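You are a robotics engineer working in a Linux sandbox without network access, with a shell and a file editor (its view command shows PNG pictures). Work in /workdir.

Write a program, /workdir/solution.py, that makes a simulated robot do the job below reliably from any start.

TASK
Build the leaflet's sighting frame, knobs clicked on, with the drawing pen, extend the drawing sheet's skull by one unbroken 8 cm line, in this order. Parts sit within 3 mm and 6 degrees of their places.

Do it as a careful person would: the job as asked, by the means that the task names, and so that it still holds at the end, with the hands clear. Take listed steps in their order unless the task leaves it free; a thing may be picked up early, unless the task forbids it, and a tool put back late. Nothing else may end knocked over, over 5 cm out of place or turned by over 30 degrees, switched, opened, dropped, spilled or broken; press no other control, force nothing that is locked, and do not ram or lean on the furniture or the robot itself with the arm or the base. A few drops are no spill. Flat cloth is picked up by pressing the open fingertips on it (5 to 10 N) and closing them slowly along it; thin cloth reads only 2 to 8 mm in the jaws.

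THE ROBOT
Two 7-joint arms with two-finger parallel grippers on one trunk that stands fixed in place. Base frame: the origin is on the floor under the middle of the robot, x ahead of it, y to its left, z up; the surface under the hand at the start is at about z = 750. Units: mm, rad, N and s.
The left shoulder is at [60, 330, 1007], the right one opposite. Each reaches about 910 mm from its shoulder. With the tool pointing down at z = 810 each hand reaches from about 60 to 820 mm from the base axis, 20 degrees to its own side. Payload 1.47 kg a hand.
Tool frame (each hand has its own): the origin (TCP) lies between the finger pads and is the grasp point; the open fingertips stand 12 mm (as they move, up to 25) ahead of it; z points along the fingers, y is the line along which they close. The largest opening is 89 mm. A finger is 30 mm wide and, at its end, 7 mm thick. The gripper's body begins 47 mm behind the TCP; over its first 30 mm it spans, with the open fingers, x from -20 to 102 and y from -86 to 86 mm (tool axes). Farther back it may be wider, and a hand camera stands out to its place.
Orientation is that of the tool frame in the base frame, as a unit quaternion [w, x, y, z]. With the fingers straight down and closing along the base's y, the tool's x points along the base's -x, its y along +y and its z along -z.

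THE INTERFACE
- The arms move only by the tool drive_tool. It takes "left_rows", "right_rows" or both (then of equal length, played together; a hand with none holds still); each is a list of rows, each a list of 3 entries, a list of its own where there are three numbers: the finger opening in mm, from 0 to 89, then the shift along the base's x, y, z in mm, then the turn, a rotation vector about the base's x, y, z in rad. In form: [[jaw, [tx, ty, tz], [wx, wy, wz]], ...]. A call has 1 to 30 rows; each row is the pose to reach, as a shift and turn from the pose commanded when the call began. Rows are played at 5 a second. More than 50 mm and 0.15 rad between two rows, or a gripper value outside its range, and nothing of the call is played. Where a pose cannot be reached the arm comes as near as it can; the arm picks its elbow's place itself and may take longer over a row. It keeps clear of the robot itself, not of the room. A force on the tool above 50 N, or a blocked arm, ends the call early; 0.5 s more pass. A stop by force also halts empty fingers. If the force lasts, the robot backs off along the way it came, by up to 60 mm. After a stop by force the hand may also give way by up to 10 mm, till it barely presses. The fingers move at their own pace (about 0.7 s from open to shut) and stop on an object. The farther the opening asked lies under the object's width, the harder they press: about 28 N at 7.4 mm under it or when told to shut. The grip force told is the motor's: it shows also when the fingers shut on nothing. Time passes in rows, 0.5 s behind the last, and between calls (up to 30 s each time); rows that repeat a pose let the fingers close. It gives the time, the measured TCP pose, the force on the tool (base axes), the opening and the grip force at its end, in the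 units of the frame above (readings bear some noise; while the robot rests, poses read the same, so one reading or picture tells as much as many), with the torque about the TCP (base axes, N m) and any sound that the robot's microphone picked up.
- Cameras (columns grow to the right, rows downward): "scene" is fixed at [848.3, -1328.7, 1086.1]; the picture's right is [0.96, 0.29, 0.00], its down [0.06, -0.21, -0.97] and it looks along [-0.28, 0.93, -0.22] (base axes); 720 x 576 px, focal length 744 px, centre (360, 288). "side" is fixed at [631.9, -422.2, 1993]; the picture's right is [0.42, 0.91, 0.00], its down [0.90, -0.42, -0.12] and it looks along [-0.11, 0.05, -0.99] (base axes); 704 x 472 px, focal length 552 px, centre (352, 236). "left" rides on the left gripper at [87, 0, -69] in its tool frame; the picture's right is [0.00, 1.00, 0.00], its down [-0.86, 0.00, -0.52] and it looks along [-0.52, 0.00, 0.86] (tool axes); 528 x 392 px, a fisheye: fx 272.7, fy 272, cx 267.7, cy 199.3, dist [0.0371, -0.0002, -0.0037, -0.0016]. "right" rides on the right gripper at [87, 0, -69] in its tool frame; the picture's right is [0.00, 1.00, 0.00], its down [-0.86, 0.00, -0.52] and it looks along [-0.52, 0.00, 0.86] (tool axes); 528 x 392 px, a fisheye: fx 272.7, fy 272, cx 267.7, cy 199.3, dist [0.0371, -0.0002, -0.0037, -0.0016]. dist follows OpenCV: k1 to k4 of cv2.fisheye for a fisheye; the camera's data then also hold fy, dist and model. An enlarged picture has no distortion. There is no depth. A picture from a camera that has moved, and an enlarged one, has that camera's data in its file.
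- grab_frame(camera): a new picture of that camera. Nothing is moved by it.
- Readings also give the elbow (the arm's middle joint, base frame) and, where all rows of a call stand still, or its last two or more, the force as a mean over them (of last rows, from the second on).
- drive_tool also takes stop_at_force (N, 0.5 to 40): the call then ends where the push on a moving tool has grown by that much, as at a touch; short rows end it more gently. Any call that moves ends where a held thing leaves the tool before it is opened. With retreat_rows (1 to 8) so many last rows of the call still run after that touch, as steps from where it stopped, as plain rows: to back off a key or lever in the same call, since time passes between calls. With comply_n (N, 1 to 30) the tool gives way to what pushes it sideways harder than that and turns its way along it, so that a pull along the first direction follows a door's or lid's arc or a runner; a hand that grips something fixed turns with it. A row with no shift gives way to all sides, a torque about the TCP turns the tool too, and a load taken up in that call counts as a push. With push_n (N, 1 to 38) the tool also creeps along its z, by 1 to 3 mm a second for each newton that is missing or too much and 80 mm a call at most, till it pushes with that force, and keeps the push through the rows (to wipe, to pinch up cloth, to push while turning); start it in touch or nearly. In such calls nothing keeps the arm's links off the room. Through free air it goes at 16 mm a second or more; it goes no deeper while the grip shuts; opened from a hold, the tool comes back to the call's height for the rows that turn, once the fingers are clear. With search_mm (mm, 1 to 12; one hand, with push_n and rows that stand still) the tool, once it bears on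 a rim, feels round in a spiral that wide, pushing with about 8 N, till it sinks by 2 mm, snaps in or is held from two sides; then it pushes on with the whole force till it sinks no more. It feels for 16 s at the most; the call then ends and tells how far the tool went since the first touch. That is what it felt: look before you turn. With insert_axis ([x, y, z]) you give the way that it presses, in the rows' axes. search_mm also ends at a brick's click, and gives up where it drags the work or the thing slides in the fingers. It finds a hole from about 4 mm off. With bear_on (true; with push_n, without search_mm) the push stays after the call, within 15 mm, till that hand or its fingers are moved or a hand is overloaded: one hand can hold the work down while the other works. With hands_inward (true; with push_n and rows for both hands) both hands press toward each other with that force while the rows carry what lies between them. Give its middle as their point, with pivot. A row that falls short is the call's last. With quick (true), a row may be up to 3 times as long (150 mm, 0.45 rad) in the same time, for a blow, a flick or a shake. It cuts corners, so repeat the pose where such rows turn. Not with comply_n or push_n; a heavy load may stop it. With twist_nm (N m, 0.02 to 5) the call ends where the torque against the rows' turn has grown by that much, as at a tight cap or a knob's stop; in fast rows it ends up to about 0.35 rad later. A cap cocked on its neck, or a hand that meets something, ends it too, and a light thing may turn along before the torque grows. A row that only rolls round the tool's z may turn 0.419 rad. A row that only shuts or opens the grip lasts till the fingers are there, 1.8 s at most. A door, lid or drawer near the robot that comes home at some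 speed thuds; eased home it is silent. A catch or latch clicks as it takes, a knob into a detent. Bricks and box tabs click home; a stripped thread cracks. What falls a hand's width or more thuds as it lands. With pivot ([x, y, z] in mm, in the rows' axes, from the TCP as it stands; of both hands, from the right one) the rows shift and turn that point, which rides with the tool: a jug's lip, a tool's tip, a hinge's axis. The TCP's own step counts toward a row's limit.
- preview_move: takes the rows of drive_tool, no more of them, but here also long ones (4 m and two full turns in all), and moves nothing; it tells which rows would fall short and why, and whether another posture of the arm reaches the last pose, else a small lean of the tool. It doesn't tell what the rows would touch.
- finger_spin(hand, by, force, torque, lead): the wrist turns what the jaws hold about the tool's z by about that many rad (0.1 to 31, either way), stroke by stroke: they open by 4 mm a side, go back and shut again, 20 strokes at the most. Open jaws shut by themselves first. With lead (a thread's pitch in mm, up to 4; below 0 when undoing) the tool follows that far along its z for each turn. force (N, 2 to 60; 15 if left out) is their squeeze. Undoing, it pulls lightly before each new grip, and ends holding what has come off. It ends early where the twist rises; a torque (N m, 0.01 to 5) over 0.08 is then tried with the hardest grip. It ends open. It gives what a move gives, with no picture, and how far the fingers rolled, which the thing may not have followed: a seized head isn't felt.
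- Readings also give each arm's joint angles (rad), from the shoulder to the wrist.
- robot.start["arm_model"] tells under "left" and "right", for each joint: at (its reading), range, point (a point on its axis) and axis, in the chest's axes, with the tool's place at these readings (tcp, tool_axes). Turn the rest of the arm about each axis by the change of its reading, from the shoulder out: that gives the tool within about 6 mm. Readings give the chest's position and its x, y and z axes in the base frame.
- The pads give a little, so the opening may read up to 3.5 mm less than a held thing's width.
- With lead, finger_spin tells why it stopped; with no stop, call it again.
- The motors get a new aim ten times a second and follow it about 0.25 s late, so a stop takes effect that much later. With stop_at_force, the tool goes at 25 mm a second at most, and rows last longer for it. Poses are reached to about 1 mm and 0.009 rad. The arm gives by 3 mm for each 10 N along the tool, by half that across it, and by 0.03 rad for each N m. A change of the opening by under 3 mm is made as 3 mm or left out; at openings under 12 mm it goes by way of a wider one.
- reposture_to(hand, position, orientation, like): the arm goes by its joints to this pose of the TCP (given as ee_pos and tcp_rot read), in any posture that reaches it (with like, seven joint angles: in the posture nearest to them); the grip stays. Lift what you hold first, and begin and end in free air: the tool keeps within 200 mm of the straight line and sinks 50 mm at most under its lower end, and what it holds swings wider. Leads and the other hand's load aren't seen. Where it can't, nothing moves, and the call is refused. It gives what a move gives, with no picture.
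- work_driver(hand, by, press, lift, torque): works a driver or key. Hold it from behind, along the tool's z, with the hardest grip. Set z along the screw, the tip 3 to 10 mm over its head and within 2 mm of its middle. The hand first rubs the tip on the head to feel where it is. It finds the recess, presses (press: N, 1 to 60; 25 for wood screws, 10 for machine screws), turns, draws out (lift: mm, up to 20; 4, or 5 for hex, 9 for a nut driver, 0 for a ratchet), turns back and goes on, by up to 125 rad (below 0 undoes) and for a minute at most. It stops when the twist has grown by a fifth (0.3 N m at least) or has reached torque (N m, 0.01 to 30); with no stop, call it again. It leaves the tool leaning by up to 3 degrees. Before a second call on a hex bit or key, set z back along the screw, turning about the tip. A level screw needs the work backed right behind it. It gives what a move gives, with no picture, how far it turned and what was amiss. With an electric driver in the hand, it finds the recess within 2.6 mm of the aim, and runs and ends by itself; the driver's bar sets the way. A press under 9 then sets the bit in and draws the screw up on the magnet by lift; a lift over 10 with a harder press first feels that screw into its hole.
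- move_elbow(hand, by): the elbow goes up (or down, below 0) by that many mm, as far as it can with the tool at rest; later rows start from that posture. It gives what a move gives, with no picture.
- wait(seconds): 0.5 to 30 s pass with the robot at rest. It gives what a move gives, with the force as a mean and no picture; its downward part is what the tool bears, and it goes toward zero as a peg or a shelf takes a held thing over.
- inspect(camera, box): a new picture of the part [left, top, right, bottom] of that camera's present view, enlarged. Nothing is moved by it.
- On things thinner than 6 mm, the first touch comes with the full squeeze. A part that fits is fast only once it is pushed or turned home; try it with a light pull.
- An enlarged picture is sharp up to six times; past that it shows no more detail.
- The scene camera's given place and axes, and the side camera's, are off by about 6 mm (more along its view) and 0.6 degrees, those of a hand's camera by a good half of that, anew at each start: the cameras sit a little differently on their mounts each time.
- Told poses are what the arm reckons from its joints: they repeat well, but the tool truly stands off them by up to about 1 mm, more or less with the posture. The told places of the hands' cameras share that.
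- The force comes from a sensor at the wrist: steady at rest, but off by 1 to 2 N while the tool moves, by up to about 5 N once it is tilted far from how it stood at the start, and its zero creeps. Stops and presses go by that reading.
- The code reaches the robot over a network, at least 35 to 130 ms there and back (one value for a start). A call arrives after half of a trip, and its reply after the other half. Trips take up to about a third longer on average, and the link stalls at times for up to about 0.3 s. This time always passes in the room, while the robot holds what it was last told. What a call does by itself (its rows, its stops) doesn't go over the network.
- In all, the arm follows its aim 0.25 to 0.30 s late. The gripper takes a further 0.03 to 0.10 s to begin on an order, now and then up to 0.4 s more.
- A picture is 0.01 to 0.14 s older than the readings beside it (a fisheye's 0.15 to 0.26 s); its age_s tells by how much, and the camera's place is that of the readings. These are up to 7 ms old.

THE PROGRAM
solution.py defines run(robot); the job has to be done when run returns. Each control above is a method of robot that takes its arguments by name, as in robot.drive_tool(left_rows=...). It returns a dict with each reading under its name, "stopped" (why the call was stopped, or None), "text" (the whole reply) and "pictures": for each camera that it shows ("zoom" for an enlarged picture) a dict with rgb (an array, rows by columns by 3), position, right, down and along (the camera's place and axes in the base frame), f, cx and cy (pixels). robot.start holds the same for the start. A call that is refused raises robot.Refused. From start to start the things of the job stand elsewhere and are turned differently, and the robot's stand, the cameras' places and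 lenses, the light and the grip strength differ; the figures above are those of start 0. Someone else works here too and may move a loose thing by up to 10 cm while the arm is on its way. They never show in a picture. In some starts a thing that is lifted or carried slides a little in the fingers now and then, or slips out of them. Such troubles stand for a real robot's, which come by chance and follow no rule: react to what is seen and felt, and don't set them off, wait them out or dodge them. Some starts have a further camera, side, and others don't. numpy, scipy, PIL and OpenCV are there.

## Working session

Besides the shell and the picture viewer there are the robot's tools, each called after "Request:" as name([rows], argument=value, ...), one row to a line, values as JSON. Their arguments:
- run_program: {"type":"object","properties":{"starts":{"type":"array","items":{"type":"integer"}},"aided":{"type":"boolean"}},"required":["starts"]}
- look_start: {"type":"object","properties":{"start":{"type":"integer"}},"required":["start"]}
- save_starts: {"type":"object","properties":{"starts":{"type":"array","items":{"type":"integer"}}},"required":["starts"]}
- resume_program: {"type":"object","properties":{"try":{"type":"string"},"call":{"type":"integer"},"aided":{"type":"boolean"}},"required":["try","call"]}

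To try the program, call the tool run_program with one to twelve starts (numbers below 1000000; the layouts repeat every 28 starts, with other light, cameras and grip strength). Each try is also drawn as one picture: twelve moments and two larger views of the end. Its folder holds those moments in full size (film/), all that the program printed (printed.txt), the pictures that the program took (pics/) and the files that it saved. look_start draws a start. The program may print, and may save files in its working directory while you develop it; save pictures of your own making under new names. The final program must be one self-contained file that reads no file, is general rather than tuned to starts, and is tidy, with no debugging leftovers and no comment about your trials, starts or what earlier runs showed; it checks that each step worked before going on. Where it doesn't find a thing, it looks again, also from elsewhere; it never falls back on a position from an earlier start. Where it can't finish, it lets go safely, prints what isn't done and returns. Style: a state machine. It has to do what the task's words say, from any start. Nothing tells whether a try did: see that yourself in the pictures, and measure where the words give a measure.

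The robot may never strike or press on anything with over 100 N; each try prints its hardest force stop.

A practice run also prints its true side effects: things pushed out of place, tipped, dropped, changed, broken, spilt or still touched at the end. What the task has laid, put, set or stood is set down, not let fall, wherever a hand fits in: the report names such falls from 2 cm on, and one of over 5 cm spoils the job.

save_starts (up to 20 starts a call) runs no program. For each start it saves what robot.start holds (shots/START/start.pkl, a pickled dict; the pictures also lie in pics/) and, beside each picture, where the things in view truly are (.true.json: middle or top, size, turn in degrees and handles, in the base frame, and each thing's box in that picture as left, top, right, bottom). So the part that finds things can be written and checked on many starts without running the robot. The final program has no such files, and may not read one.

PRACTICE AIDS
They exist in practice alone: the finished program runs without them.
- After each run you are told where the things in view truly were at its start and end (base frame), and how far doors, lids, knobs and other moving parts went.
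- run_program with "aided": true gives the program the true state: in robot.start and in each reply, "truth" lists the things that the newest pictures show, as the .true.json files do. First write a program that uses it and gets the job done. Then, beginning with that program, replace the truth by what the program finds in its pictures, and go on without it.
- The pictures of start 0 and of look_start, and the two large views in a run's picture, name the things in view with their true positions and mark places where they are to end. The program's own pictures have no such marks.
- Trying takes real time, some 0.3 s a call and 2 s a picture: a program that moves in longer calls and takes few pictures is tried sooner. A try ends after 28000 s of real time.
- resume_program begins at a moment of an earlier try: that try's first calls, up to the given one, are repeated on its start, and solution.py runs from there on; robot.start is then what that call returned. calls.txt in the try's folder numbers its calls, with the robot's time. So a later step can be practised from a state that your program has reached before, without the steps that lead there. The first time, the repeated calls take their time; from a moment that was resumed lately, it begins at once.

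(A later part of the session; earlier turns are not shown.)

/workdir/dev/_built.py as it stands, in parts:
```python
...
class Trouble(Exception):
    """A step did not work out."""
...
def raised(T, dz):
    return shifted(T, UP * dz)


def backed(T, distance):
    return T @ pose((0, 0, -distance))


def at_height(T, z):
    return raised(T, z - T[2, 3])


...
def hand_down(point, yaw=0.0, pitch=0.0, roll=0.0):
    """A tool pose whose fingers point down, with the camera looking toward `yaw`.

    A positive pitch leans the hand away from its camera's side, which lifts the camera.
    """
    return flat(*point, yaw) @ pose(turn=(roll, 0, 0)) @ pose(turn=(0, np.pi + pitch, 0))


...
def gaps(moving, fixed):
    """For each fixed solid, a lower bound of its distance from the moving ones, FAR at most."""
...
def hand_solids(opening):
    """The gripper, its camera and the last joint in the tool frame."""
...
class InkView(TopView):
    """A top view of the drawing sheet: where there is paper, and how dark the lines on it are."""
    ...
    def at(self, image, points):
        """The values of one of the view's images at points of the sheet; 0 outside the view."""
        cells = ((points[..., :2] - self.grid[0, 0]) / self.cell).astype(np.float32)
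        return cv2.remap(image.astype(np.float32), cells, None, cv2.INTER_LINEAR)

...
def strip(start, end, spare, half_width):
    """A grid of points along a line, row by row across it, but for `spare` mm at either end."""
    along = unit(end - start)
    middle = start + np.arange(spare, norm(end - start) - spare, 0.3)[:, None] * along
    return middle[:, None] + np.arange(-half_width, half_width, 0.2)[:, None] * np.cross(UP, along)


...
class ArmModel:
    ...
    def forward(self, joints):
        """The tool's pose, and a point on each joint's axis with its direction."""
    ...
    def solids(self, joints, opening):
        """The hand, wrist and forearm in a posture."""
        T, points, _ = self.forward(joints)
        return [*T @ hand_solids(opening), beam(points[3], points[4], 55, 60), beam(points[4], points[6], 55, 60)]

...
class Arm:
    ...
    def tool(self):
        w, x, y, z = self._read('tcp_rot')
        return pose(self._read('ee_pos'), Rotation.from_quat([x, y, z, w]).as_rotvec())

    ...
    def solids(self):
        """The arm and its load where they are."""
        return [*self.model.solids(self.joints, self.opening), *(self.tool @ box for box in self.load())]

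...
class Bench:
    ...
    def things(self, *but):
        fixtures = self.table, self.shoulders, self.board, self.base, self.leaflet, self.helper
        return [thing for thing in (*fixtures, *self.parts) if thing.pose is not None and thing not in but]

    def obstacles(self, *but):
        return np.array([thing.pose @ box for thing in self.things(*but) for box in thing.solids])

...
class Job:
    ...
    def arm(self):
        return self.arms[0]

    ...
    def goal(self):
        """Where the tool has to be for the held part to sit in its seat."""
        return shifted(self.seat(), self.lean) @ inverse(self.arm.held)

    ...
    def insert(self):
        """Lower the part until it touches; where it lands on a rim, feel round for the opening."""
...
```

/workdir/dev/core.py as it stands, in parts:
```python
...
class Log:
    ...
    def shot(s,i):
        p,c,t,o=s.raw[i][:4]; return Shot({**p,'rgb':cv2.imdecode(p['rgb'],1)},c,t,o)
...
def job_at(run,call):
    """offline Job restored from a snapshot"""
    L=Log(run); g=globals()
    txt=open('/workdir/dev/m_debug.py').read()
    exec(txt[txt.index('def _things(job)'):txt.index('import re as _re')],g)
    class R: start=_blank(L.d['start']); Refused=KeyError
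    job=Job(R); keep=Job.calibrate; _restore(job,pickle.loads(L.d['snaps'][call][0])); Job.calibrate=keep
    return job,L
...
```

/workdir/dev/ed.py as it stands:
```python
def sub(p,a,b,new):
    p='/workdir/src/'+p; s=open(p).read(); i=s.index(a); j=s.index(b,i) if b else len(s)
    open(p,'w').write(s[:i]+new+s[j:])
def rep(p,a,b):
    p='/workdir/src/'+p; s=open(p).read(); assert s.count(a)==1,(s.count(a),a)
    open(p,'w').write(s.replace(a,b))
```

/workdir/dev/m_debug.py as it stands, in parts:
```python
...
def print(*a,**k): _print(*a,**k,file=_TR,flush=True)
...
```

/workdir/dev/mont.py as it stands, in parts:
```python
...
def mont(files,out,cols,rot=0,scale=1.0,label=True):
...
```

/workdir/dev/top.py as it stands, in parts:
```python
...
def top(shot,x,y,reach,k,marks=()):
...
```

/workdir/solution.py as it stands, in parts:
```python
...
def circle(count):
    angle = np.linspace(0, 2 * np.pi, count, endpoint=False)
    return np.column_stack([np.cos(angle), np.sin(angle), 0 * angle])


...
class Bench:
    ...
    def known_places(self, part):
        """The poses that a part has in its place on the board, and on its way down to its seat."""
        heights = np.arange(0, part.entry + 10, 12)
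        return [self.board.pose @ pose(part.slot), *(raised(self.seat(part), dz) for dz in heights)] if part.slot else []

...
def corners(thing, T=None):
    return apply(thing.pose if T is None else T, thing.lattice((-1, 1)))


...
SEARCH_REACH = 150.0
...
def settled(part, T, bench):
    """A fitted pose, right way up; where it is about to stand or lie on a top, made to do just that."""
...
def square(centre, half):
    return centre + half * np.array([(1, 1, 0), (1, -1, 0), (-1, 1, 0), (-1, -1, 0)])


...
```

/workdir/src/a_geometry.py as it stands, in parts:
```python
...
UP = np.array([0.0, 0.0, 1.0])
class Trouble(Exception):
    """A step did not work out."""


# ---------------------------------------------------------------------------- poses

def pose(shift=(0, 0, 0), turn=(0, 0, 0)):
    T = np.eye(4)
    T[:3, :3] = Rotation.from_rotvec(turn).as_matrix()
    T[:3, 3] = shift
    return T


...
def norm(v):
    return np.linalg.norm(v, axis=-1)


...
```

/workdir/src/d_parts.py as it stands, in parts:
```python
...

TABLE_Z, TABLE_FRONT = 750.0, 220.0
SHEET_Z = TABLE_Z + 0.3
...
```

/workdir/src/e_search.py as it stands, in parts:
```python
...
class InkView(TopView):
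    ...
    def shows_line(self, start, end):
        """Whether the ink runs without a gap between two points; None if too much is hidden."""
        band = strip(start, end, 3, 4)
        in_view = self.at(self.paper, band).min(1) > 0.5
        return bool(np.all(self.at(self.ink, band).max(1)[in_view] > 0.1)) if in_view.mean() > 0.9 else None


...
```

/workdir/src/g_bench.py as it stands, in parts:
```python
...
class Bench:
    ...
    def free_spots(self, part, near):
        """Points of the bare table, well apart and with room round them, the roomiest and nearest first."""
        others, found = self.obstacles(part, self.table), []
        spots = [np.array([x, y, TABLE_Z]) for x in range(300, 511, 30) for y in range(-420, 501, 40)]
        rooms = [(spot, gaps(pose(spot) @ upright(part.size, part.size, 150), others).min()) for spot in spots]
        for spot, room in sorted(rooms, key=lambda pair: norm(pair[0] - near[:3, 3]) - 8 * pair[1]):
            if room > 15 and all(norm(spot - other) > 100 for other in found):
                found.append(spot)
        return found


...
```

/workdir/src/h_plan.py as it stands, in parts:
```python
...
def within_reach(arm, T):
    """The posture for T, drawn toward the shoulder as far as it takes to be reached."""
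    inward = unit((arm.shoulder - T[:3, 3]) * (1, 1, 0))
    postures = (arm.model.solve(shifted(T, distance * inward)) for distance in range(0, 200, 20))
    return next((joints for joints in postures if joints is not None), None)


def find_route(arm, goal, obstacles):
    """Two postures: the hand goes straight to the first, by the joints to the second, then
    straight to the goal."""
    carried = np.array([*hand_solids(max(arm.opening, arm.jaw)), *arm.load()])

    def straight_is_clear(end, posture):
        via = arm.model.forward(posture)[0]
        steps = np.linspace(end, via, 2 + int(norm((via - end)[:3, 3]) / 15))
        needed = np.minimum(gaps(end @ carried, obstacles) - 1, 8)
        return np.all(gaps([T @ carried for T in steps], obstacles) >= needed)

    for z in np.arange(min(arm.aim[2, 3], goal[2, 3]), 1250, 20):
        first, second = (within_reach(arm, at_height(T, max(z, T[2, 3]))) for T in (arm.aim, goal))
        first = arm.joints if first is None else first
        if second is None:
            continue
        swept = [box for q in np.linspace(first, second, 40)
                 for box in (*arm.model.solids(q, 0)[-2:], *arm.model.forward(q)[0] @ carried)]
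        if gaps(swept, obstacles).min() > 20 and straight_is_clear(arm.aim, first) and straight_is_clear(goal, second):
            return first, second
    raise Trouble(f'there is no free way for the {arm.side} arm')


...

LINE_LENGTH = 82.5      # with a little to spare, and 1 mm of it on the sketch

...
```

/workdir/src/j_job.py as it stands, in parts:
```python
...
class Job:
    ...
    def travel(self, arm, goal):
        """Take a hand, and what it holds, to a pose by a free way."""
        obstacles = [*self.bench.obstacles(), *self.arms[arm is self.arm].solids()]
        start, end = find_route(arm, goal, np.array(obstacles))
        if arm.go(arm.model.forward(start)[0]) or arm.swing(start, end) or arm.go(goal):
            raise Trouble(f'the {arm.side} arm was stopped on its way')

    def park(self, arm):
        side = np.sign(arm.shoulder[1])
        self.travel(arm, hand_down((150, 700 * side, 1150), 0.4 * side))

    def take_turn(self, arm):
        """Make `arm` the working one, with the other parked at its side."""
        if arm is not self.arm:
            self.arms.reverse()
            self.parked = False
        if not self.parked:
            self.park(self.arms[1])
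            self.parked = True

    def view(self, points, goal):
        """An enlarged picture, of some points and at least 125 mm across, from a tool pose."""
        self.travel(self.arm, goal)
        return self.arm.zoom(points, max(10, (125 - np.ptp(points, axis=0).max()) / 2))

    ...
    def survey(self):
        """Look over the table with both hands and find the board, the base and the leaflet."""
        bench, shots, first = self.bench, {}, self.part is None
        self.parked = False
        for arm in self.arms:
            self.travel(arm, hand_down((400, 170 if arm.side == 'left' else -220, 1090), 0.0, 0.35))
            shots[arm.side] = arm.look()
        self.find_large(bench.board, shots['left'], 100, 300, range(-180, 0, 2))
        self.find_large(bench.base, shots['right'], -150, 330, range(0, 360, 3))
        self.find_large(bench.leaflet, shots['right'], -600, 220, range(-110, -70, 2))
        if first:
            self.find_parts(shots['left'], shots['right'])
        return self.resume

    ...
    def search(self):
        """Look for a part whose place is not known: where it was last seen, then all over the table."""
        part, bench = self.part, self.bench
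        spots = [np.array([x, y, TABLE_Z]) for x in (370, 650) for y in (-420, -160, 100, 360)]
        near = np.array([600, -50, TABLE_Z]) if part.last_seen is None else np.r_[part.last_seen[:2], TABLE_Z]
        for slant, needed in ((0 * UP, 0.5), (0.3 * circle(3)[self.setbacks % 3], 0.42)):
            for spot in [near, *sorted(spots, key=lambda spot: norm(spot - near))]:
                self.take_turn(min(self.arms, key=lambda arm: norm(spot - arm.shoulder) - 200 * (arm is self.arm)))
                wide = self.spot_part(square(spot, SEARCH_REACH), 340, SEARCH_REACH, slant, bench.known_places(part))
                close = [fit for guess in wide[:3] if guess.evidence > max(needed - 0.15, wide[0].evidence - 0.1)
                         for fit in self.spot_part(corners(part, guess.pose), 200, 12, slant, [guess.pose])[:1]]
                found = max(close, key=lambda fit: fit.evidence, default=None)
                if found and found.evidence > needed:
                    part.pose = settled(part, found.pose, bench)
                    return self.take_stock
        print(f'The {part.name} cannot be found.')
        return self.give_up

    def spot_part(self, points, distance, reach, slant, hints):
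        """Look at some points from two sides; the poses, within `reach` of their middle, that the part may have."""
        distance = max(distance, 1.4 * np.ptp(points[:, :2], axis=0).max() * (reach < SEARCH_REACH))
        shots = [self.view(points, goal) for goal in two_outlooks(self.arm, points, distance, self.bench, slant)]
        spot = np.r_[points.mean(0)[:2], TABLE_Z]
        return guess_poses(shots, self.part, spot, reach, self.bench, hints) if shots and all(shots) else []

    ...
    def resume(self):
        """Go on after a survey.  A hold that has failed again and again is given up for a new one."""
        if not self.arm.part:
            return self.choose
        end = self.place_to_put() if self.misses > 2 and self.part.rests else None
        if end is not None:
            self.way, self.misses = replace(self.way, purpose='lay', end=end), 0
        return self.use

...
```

View /workdir/m.png

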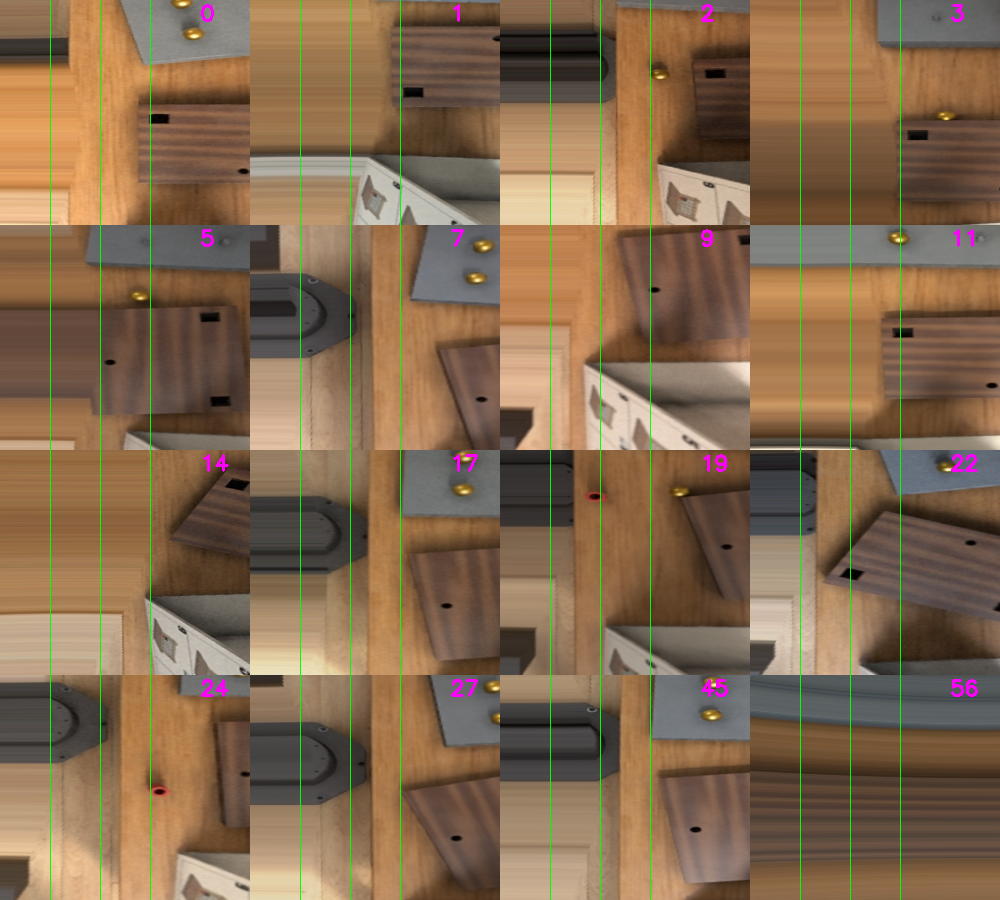

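```bash
cd /workdir && export OMP_NUM_THREADS=1 OPENBLAS_NUM_THREADS=1 && python - <<'E'
import sys; sys.path.insert(0,'dev')
from ed import *
rep('d_parts.py','TABLE_Z, TABLE_FRONT = 750.0, 220.0','TABLE_Z, TABLE_FRONT = 750.0, 270.0      # the front edge is no farther out than this')
rep('g_bench.py','for x in range(300, 511, 30)','for x in TABLE_FRONT + np.arange(60, 241, 30)')
E
cat dev/top.py; dev/pb 028_start15 850 1000 '.' 150 | grep -v 'fit#.*\(board\|leaflet\|base\|pen s=0.[0-5]\)' | awk '/== (draw|check_line|lay|check )/{p=1} /== (recover|survey|resume|read)/{p=0; print} p' | awk '!/fit#/ || !seen[$3]++' | head -60
```

```text
# top.py run x y reach px_per_mm shots...  -> rectified top views (x up, y left)
exec(open('/workdir/dev/core.py').read())
def top(shot,x,y,reach,k,marks=()):
    v=TopView(shot,(x,y),reach,1/k); c,seen=v.colours(SHEET_Z)
    c=np.clip((c/np.percentile(c[seen].mean(1),80)-0.45)/0.6,0,1)*255
    im=np.ascontiguousarray(c.transpose(1,0,2)[::-1,::-1].astype(np.uint8)); n=v.half
    px=lambda X,Y:(int(round(n-(Y-y)*k)),int(round(n-(X-x)*k)))
    for X in range(int(x-reach)//20*20,int(x+reach)+1,20):
        cv2.putText(im,str(X),(0,px(X,0)[1]),0,.35,(255,0,0)); cv2.line(im,(0,px(X,0)[1]),(30,px(X,0)[1]),(255,0,0))
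    for Y in range(int(y-reach)//20*20,int(y+reach)+1,20):
        cv2.putText(im,str(Y),(px(0,Y)[0],10),0,.35,(255,0,0)); cv2.line(im,(px(0,Y)[0],0),(px(0,Y)[0],20),(255,0,0))
    for m in marks: cv2.circle(im,px(*m[:2]),2,(0,160,0),1)
    return Image.fromarray(im)
if __name__=='__main__':
    L=Log(sys.argv[1]); x,y,r,k=map(float,sys.argv[2:6])
    mont([top(L.shot(int(i)),x,y,r,k) for i in sys.argv[6:]],'/workdir/m.png',2)
 == read_sketch drawing pen @869
 == draw drawing pen @874
 875 t1602 drive l n10 j0 [-33.1 -18.3 -45.1] -> [737.7 -18.1 885.6] F[0.2 -0.6 1.2] w11.6 g28 
 876 t1605 drive l n10 j0 [-12.7 -12.8 -15.3] -> [725.5 -29.6 870.9] F[0.3 -1.0 2.0] w11.6 g28 
 878 t1609 drive l n9 j0 [7.1 4.8 -2.2] -> [733.3 -25.0 868.3] F[0.3 -1.3 2.7] w11.6 g28 
 fit#375 drawing pen s=0.80/0.5 d=[-0.7 0.2 1.3] r=[0 10 -1] at=[742.4 -48.6 779.6]
 held moved [-1.5 0.2 1.8] r=[0 48 -1] best=0.45
 880 t1612 drive l n3 j0 [-1.3 2.8 -23.5] -> [731.4 -22.1 845.2] F[1.3 -1.1 2.3] w11.6 g28 
 881 t1613 wait l {'seconds': 0.5} -> [731.2 -22.5 845.1] F[1.0 -1.3 2.2] w11.6 g28 
 882 t1615 drive l n16 j0 [0.0 0.0 -16.0] {sf: 2} -> [731.5 -22.5 837.4] F[0.7 -1.4 3.3] w11.6 g28 STOP 11 (left) FORCE 
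 883 t1616 drive l n1 j0 [-0.0 0.1 -2.3] -> [731.8 -22.4 837.3] F[0.9 -0.7 5.2] w11.6 g28 
 884 t1617 wait l {'seconds': 0.5} -> [732.0 -22.4 837.4] F[0.6 -0.7 5.6] w11.6 g28 
 885 t1624 drive l n30 j0 [-65.0 -50.8 0.0] -> [667.6 -72.5 837.5] F[1.7 -0.6 6.3] w11.6 g28 
 886 t1625 drive l n5 j0 [0.0 0.0 30.0] -> [666.6 -73.5 865.4] F[0.6 -0.7 1.7] w11.6 g29 
 == check_line drawing pen @886
 887 t1628 drive l n9 j0 [15.5 0.9 16.9] -> [682.0 -72.1 881.8] F[0.4 -0.7 2.2] w11.6 g28 
 889 t1631 drive l n9 j0 [19.0 10.5 15.1] -> [701.3 -61.8 897.2] F[0.2 -1.0 2.1] w11.6 g28 
 890 t1633 drive l n8 j0 [22.1 17.8 15.1] -> [723.5 -44.3 912.0] F[-0.1 -1.4 1.7] w11.6 g28 
 891 t1636 drive l n8 j0 [26.1 24.1 19.0] -> [749.2 -20.6 931.5] F[-0.1 -1.0 1.4] w11.6 g28 
 !! TROUBLE the line has a gap
 == recover drawing pen @892
 == survey drawing pen @893
 == resume drawing pen @905
 == draw drawing pen @914
 915 t1684 drive l n9 j0 [70.0 -99.5 -37.2] -> [471.0 70.6 1052.9] F[-0.3 -0.5 0.8] w11.6 g28 
 916 t1686 drive l n9 j0 [71.4 -69.1 -30.9] -> [541.9 1.7 1022.6] F[-0.1 -1.0 2.3] w11.6 g28 
 917 t1689 drive l n9 j0 [72.1 -36.6 -36.9] -> [614.5 -35.2 984.7] F[0.8 -1.9 1.8] w11.6 g28 
 918 t1691 drive l n9 j0 [68.2 -6.1 -52.8] -> [681.7 -41.5 932.4] F[0.6 -1.4 2.8] w11.6 g28 
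 919 t1693 drive l n9 j0 [49.7 18.9 -65.3] -> [731.4 -22.8 866.8] F[0.6 -1.0 3.0] w11.6 g28 
 held moved [0.8 0.4 -0.7] r=[-2 -0 2] best=0.47
 921 t1696 drive l n3 j0 [0.1 -1.2 -21.7] -> [731.5 -23.8 845.7] F[1.1 -1.3 2.7] w11.6 g28 
 922 t1697 wait l {'seconds': 0.5} -> [731.4 -23.8 845.4] F[0.8 -0.9 2.7] w11.6 g28 
 923 t1700 drive l n16 j0 [0.0 0.0 -16.0] {sf: 2} -> [731.7 -23.9 837.4] F[0.9 -1.2 3.6] w11.6 g28 STOP 11 (left) FORCE 
 924 t1701 drive l n1 j0 [-0.2 0.4 -2.3] -> [731.7 -23.0 837.5] F[1.4 -1.4 5.2] w11.6 g28 
 925 t1702 wait l {'seconds': 0.5} -> [731.6 -22.9 837.5] F[1.4 -1.4 5.2] w11.6 g28 
 926 t1709 drive l n30 j0 [-65.0 -50.8 0.0] -> [667.2 -73.4 837.3] F[2.1 -0.6 5.9] w11.6 g28 
 927 t1710 drive l n5 j0 [0.0 0.0 30.0] -> [666.4 -74.4 864.7] F[1.1 -0.8 2.5] w11.6 g28 
 == check_line drawing pen @927
 928 t1713 drive l n9 j0 [15.5 1.2 16.8] -> [681.8 -72.8 881.6] F[0.6 -1.4 2.4] w11.6 g28 
 929 t1715 drive l n9 j0 [19.0 10.8 15.1] -> [701.0 -62.3 896.8] F[0.2 -1.6 2.2] w11.6 g28 
 930 t1717 drive l n8 j0 [22.1 18.0 15.1] -> [723.5 -43.4 911.9] F[0.2 -1.3 2.0] w11.6 g28 
 931 t1720 drive l n8 j0 [26.0 24.3 19.0] -> [749.4 -19.6 931.0] F[0.0 -0.7 1.4] w11.6 g28 
 == lay drawing pen @932
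 933 t1722 drive l n4 j0 [-3.4 17.0 -112.7] -> [745.3 -2.7 818.1] F[-0.1 -1.3 1.4] w11.6 g28 
 held moved [-0.9 0.4 -0.5] r=[-2 -10 2] best=0.51
 935 t1723 drive l n1 j0 [0.7 -0.8 -10.1] -> [746.6 -3.4 808.2] F[0.0 -0.8 1.6] w11.6 g28 
 936 t1725 drive l n7 j0 [0.0 0.0 -31.0] {sf: 3} -> [746.9 -3.1 781.3] F[-0.3 -1.5 2.2] w11.6 g28 STOP 7 (left) FORCE 
 937 t1726 drive l n2 j20 [0.0 0.0 0.0] -> [746.9 -3.1 781.2] F[-0.2 -1.4 1.9] w20.4 g0 
 938 t1728 drive l n4 j20 [0.0 0.0 70.0] -> [746.0 -3.4 851.3] F[0.6 -0.4 1.1] w20.4 g0 
 == check drawing pen @938
 939 t1729 drive l n2 j88 [0.0 0.0 0.0] -> [746.1 -3.4 851.8] F[-0.1 -1.1 1.4] w88.1 g0 
 == choose drawing pen @940
 == withdraw @940
 941 t1732 drive l n10 j88 [19.3 287.4 102.6] -> [765.5 283.9 953.7] F[-0.1 -1.5 1.4] w88.1 g0 
 943 t1736 drive l n9 j88 [-96.1 226.7 77.1] -> [670.4 510.7 1030.7] F[-0.4 -0.4 1.0] w88.1 g0 
 945 t1739 drive l n9 j88 [-163.7 147.5 57.6] -> [506.2 658.2 1088.3] F[0.1 -0.3 0.3] w88.1 g0 
 947 t1743 drive l n9 j88 [-194.6 60.2 40.5] -> [311.5 718.3 1128.4] F[-0.3 -0.5 0.3] w88.1 g0 
 949 t1746 drive l n9 j88 [-161.7 -18.8 20.8] -> [149.9 699.9 1150.0] F[-0.6 -0.2 0.1] w88.1 g0 
The frame is built and the line is drawn.
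```

```bash
cd /workdir && export OMP_NUM_THREADS=1 OPENBLAS_NUM_THREADS=1 && cat > /tmp/l1.py <<'E'
exec(open('/workdir/dev/top.py').read().split("if __name__")[0])
L=Log('028_start15'); ids=[i for i,r in enumerate(L.raw) if r[5].startswith('check_line')]; print(ids)
job,_=job_at('028_start15',886); (a,b),=job.lines; c=(a+b)/2; print(a,b)
ims=[top(L.shot(i),*c[:2],55,5.5,[a,b]) for i in ids]
for i in ids:
    v=InkView(L.shot(i),c,55,[(L.shot(i).tool@job.arm.held,job.arm.part.shape)]); band=strip(a,b,3,4); print((v.at(v.ink,band).max(1)[::6]*100).round().astype(int), (v.at(v.paper,band).min(1)>.5).mean())
mont(ims,'/workdir/m.png',2)
E
python /tmp/l1.py
```

```text
[160, 164]
[741.671 -48.238 750.3  ] [676.7   -99.082 750.3  ]
[31 30 27 27 25 30 26 30 22 28 28 24 27 30 30 31 28 28 20 29 30 24 31 27 25 29 23 28 33 30 30 28 29 32 22 29 32 29 30 29 29 30 15] 1.0
[31 30 28 28 26 30 28 29 29 28 28 25 30 31 31 31 27 29 22 28 29 26 31 32 30 28 26 28 32 29 29 29 29 33 29 30 32 28 30 29 28 30 27] 1.0
```

View /workdir/m.png

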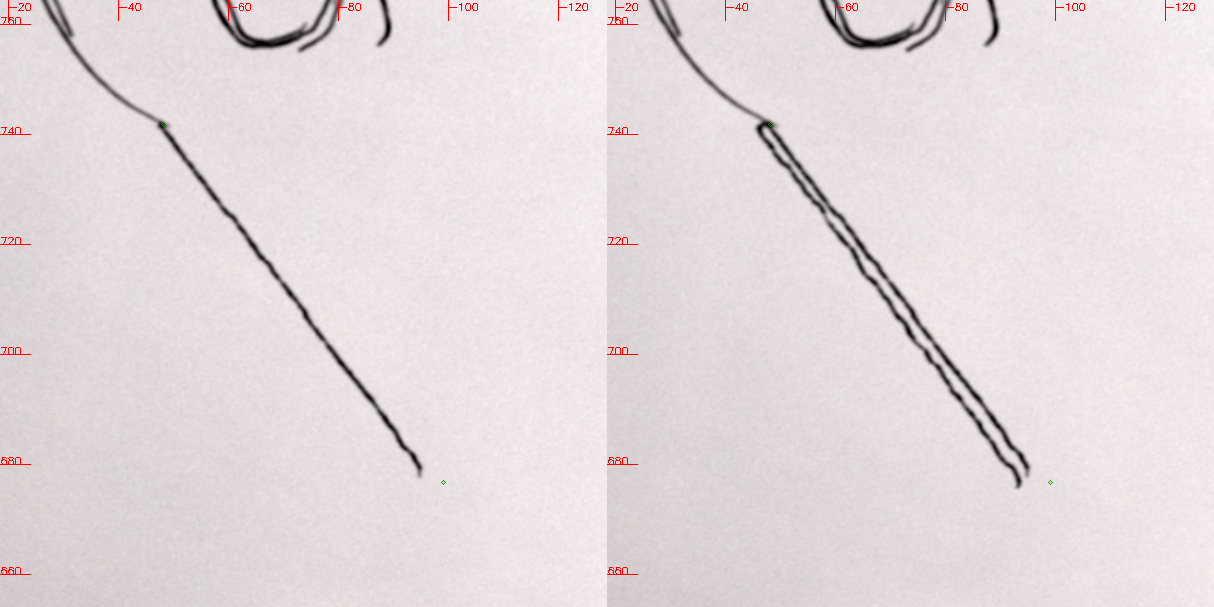

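```bash
cd /workdir && export OMP_NUM_THREADS=1 OPENBLAS_NUM_THREADS=1 && python - <<'E'
import sys; sys.path.insert(0,'dev')
from ed import *
rep('h_plan.py','LINE_LENGTH = 82.5      # with a little to spare, and 1 mm of it on the sketch','LINE_LENGTH = 84.0      # 1 mm of it lies on the sketch, and the tip trails the hand by up to 3 mm')
rep('e_search.py','band = strip(start, end, 3, 4)','band = strip(start, end, 7, 5)')
E
cat > /tmp/f1.py <<'E'
exec(open('/workdir/dev/core.py').read())
job,L=job_at('028_start14',228); g,t=job.arms[1],job.arms[0]
print(g.side,g.aim[:3,3],g.aim[:3,2],t.aim[:3,3],t.aim[:3,2])
obs=np.array([*job.bench.obstacles(),*t.solids()]); carried=hand_solids(g.opening)
for dz in (0,30,60,100,150,200): print(dz,gaps(raised(g.aim,dz)@carried,np.array(t.solids())).round())
E
python /tmp/f1.py; dev/pb 028_start17 1040 1080 '==|!!|drive' 120 | tail -12
```

```text
left [290.227  87.934 909.615] [ 0.7    0.715 -0.   ] [433.709  99.627 965.322] [ 0.187 -0.19  -0.964]
0 [60. 60. 60. 60. 60. 60. 60. 60. 60. 60. 60. 60. 60. 60. 60.]
30 [56. 60. 60. 60. 60. 60. 60. 60. 60. 60. 60. 57. 60. 60. 60.]
60 [48. 38. 60. 60. 60. 60. 60. 60. 60. 60. 60. 49. 60. 60. 60.]
100 [38. 35. 60. 59. 60. 60. 60. 60. 60. 60. 60. 38. 60. 60. 60.]
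150 [38. 35. 60. 36. 60. 60. 60. 60. 60. 60. 60. 38. 39. 32. 60.]
200 [ 55.  35.  60.  35.  60.  60.  60.  60.  60.  60.  60.  52. -10.   3.  60.]
 1073 t2096 drive r n2 j26 [0.0 0.0 0.0] -> [326.4 -273.3 937.9] F[-0.2 0.2 0.5] w25.6 g0 
 1074 t2098 drive r n7 j26 [0.0 0.0 61.8] -> [326.3 -273.4 999.8] F[0.3 -0.1 0.3] w25.6 g0 
 1075 t2100 drive r n2 j88 [0.0 0.0 0.0] -> [326.6 -273.4 999.8] F[0.0 -0.1 0.4] w87.6 g0 
 == survey peep sight @1075
 1076 t2102 drive r n8 j88 [73.4 52.7 89.9] -> [399.9 -220.1 1089.2] F[0.3 0.5 1.0] w87.6 g0 
 1079 t2106 drive l n9 j88 [91.4 -35.3 -9.7] -> [241.7 664.2 1140.4] F[0.1 -0.1 0.2] w87.6 g0 
 1080 t2108 drive l n9 j88 [79.2 -57.7 -9.3] -> [320.4 607.0 1130.9] F[0.2 0.0 -0.4] w87.6 g0 
 1081 t2111 drive l n9 j88 [63.3 -78.9 -9.3] -> [384.0 527.9 1121.6] F[0.3 0.2 -0.1] w87.6 g0 
 1082 t2113 drive l n9 j88 [39.1 -89.5 -8.7] -> [423.0 438.2 1112.4] F[-0.1 0.0 0.0] w87.6 g0 
 1084 t2116 drive l n9 j88 [14.8 -99.7 -8.7] -> [437.7 338.7 1103.5] F[0.4 0.5 -0.1] w87.6 g0 
 1085 t2119 drive l n8 j88 [-9.0 -86.7 -7.2] -> [428.8 252.4 1097.2] F[0.1 0.1 -0.2] w87.6 g0 
 1087 t2122 drive l n8 j88 [-28.7 -82.1 -7.0] -> [400.2 169.9 1089.5] F[0.1 0.3 0.0] w87.6 g0 
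```

```bash
cd /workdir && export OMP_NUM_THREADS=1 OPENBLAS_NUM_THREADS=1 && python - <<'E'
import sys; sys.path.insert(0,'dev')
from ed import *
sub('h_plan.py','''    for z in np.arange(min(arm.aim[2, 3], goal[2, 3]), 1250, 20):''','''    raise Trouble(f'there is no free way''','''    for back, z in product((0, 100), np.arange(min(arm.aim[2, 3], goal[2, 3]), 1250, 20)):
        vias = (backed(T, back) for T in (arm.aim, goal))
        first, second = (within_reach(arm, at_height(T, max(z, T[2, 3]))) for T in vias)
        first = arm.joints if first is None else first
        if second is None:
            continue
        swept = [box for q in np.linspace(first, second, 40)
                 for box in (*arm.model.solids(q, 0)[-2:], *arm.model.forward(q)[0] @ carried)]
        if gaps(swept, obstacles).min() > 20 and straight_is_clear(arm.aim, first) and straight_is_clear(goal, second):
            return first, second
''')
E
cat > /tmp/f1.py <<'E'
exec(open('/workdir/dev/core.py').read())
job,L=job_at('028_start14',228); g,t=job.arms[1],job.arms[0]
obs=np.array([*job.bench.obstacles(),*t.solids()]); goal=hand_down((150,700,1150),0.4)
try: print([g.model.forward(q)[0][:3,3] for q in find_route(g,goal,obs)])
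except Trouble as e: print(e)
carried=hand_solids(g.opening); names=[th.name for th in job.bench.things() for b in th.solids]+['arm']*20
for back in (0,100):
  for z in (910,970,1030,1090):
    first=within_reach(g,at_height(backed(g.aim,back),z)); second=within_reach(g,goal)
    if first is None: print(back,z,None); continue
    sw=[box for q in np.linspace(first, second, 40) for box in (*g.model.solids(q, 0)[-2:], *g.model.forward(q)[0] @ carried)]
    r=gaps(sw,obs); print(back,z,first.round(2),names[r.argmin()],r.min())
E
python /tmp/f1.py
```

```text
there is no free way for the left arm
0 910 [ 1.48  0.45  0.    2.22 -0.93  1.87 -1.95] arm -60.0
0 970 [ 1.49  0.29  0.    2.24 -0.95  1.96 -2.06] arm -60.0
0 1030 [ 1.5   0.16  0.    2.23 -0.99  2.05 -2.18] arm -60.0
0 1090 [ 1.52  0.05  0.    2.19 -1.05  2.13 -2.32] arm -60.0
100 910 [ 1.64  0.61  0.    1.93 -0.8   2.02 -1.99] arm -60.0
100 970 [ 1.65  0.48  0.    1.94 -0.83  2.1  -2.08] arm -60.0
100 1030 [ 1.67  0.37  0.    1.93 -0.88  2.19 -2.19] arm -60.0
100 1090 [ 1.68  0.27  0.    1.89 -0.95  2.28 -2.31] arm -60.0
```

```bash
cd /workdir && export OMP_NUM_THREADS=1 OPENBLAS_NUM_THREADS=1 && python - <<'E'
import sys; sys.path.insert(0,'dev')
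from ed import *
rep('a_geometry.py','''    """A step did not work out."""
''','''    """A step did not work out."""


class Blocked(Trouble):
    """There is no free way for a hand; it has not moved."""
''')
rep('h_plan.py',"raise Trouble(f'there is no free way","raise Blocked(f'there is no free way")
rep('j_job.py','''    def take_turn(self, arm):''','''    def stand_back(self, arm):
        """Take a hand to where it overlooks its own side of the table."""
        self.travel(arm, hand_down((400, 170 if arm.side == 'left' else -220, 1090), 0.0, 0.35))

    def take_turn(self, arm):''')
rep('j_job.py','''        if not self.parked:
            self.park(self.arms[1])
            self.parked = True
''','''        if not self.parked:
            try:
                self.park(self.arms[1])
            except Blocked:
                self.stand_back(arm)
                self.park(self.arms[1])
            self.parked = True
''')
rep('j_job.py','''            self.travel(arm, hand_down((400, 170 if arm.side == 'left' else -220, 1090), 0.0, 0.35))
            shots''','''            self.stand_back(arm)
            shots''')
rep('j_job.py','''        """An enlarged picture, of some points and at least 125 mm across, from a tool pose."""
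        self.travel(self.arm, goal)
''','''        """An enlarged picture, of some points and at least 125 mm across, from a tool pose; None if there is none."""
        try:
            self.travel(self.arm, goal)
        except Blocked:
            return None
''')
sub('j_job.py','''        for slant, needed in ((0 * UP, 0.5)''','''        print(f'The {part.name} cannot be found.')''','''        for slant, needed, tries in ((0 * UP, 0.5, 3), (0.3 * circle(3)[self.setbacks % 3], 0.42, 6)):
            for spot in [near, *sorted(spots, key=lambda spot: norm(spot - near))]:
                self.take_turn(min(self.arms, key=lambda arm: norm(spot - arm.shoulder) - 200 * (arm is self.arm)))
                wide = self.spot_part(square(spot, SEARCH_REACH), 340, SEARCH_REACH, slant, bench.known_places(part))
                likely = [guess for guess in wide[:tries]
                          if guess.evidence > max(needed - 0.15, wide[0].evidence - tries / 30)]
                close = [fit for guess in likely
                         for fit in self.spot_part(corners(part, guess.pose), 200, 12, slant, [guess.pose])[:1]]
                found = max(close, key=lambda fit: fit.evidence, default=None)
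                if found and found.evidence > needed:
                    part.pose = settled(part, found.pose, bench)
                    return self.take_stock
''')
rep('j_job.py','if self.misses > 2 and self.part.rests','if self.misses > 1 and self.part.rests')
E
python dev/build.py dev/m_debug.py && python -c "import ast;ast.parse(open('solution.py').read())" && cat dev/build.py | head -40
```

```text
import glob,sys,re
src=''.join(open(f).read() for f in sorted(glob.glob('/workdir/src/*.py')))
if sys.argv[1:]:
    job=src[src.index("class Job"):]; states=sorted(set(re.findall(r"self\.(\w+)(?=[\s,)\]}]|$)",job,re.M))&set(re.findall(r"\n    def (\w+)\(self\):",job))-{"arm","way","seat","goal","plan","report","place_to_put"})
    src+='\n_STATES=%r\n'%' '.join(states)
for f in sys.argv[1:]:
    if f[0]=='@':
        import pickle,base64,os
        run,call,*goto=f[1:].split(':'); dd=f'/workdir/runs/{run}'; dd=dd if os.path.isdir(dd) else sorted(glob.glob(dd+'*'))[0]
        d=pickle.load(open(dd+'/log.pkl','rb')); snap=d['snaps'][int(call)][0]
        src+='\n_RESUME=%r\n_GOTO=%r\n'%(base64.b64encode(pickle.dumps((d['start'],snap,int(call)))),goto and goto[0]); print('resume',os.path.basename(dd),call,pickle.loads(snap)['state'])
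    elif '=' in f: src+='\n'+f+'\n'
    else: src+='\n'+open(f).read()
open('/workdir/solution.py','w').write(src.rstrip()+'\n')
compile(src,'solution.py','exec')
```

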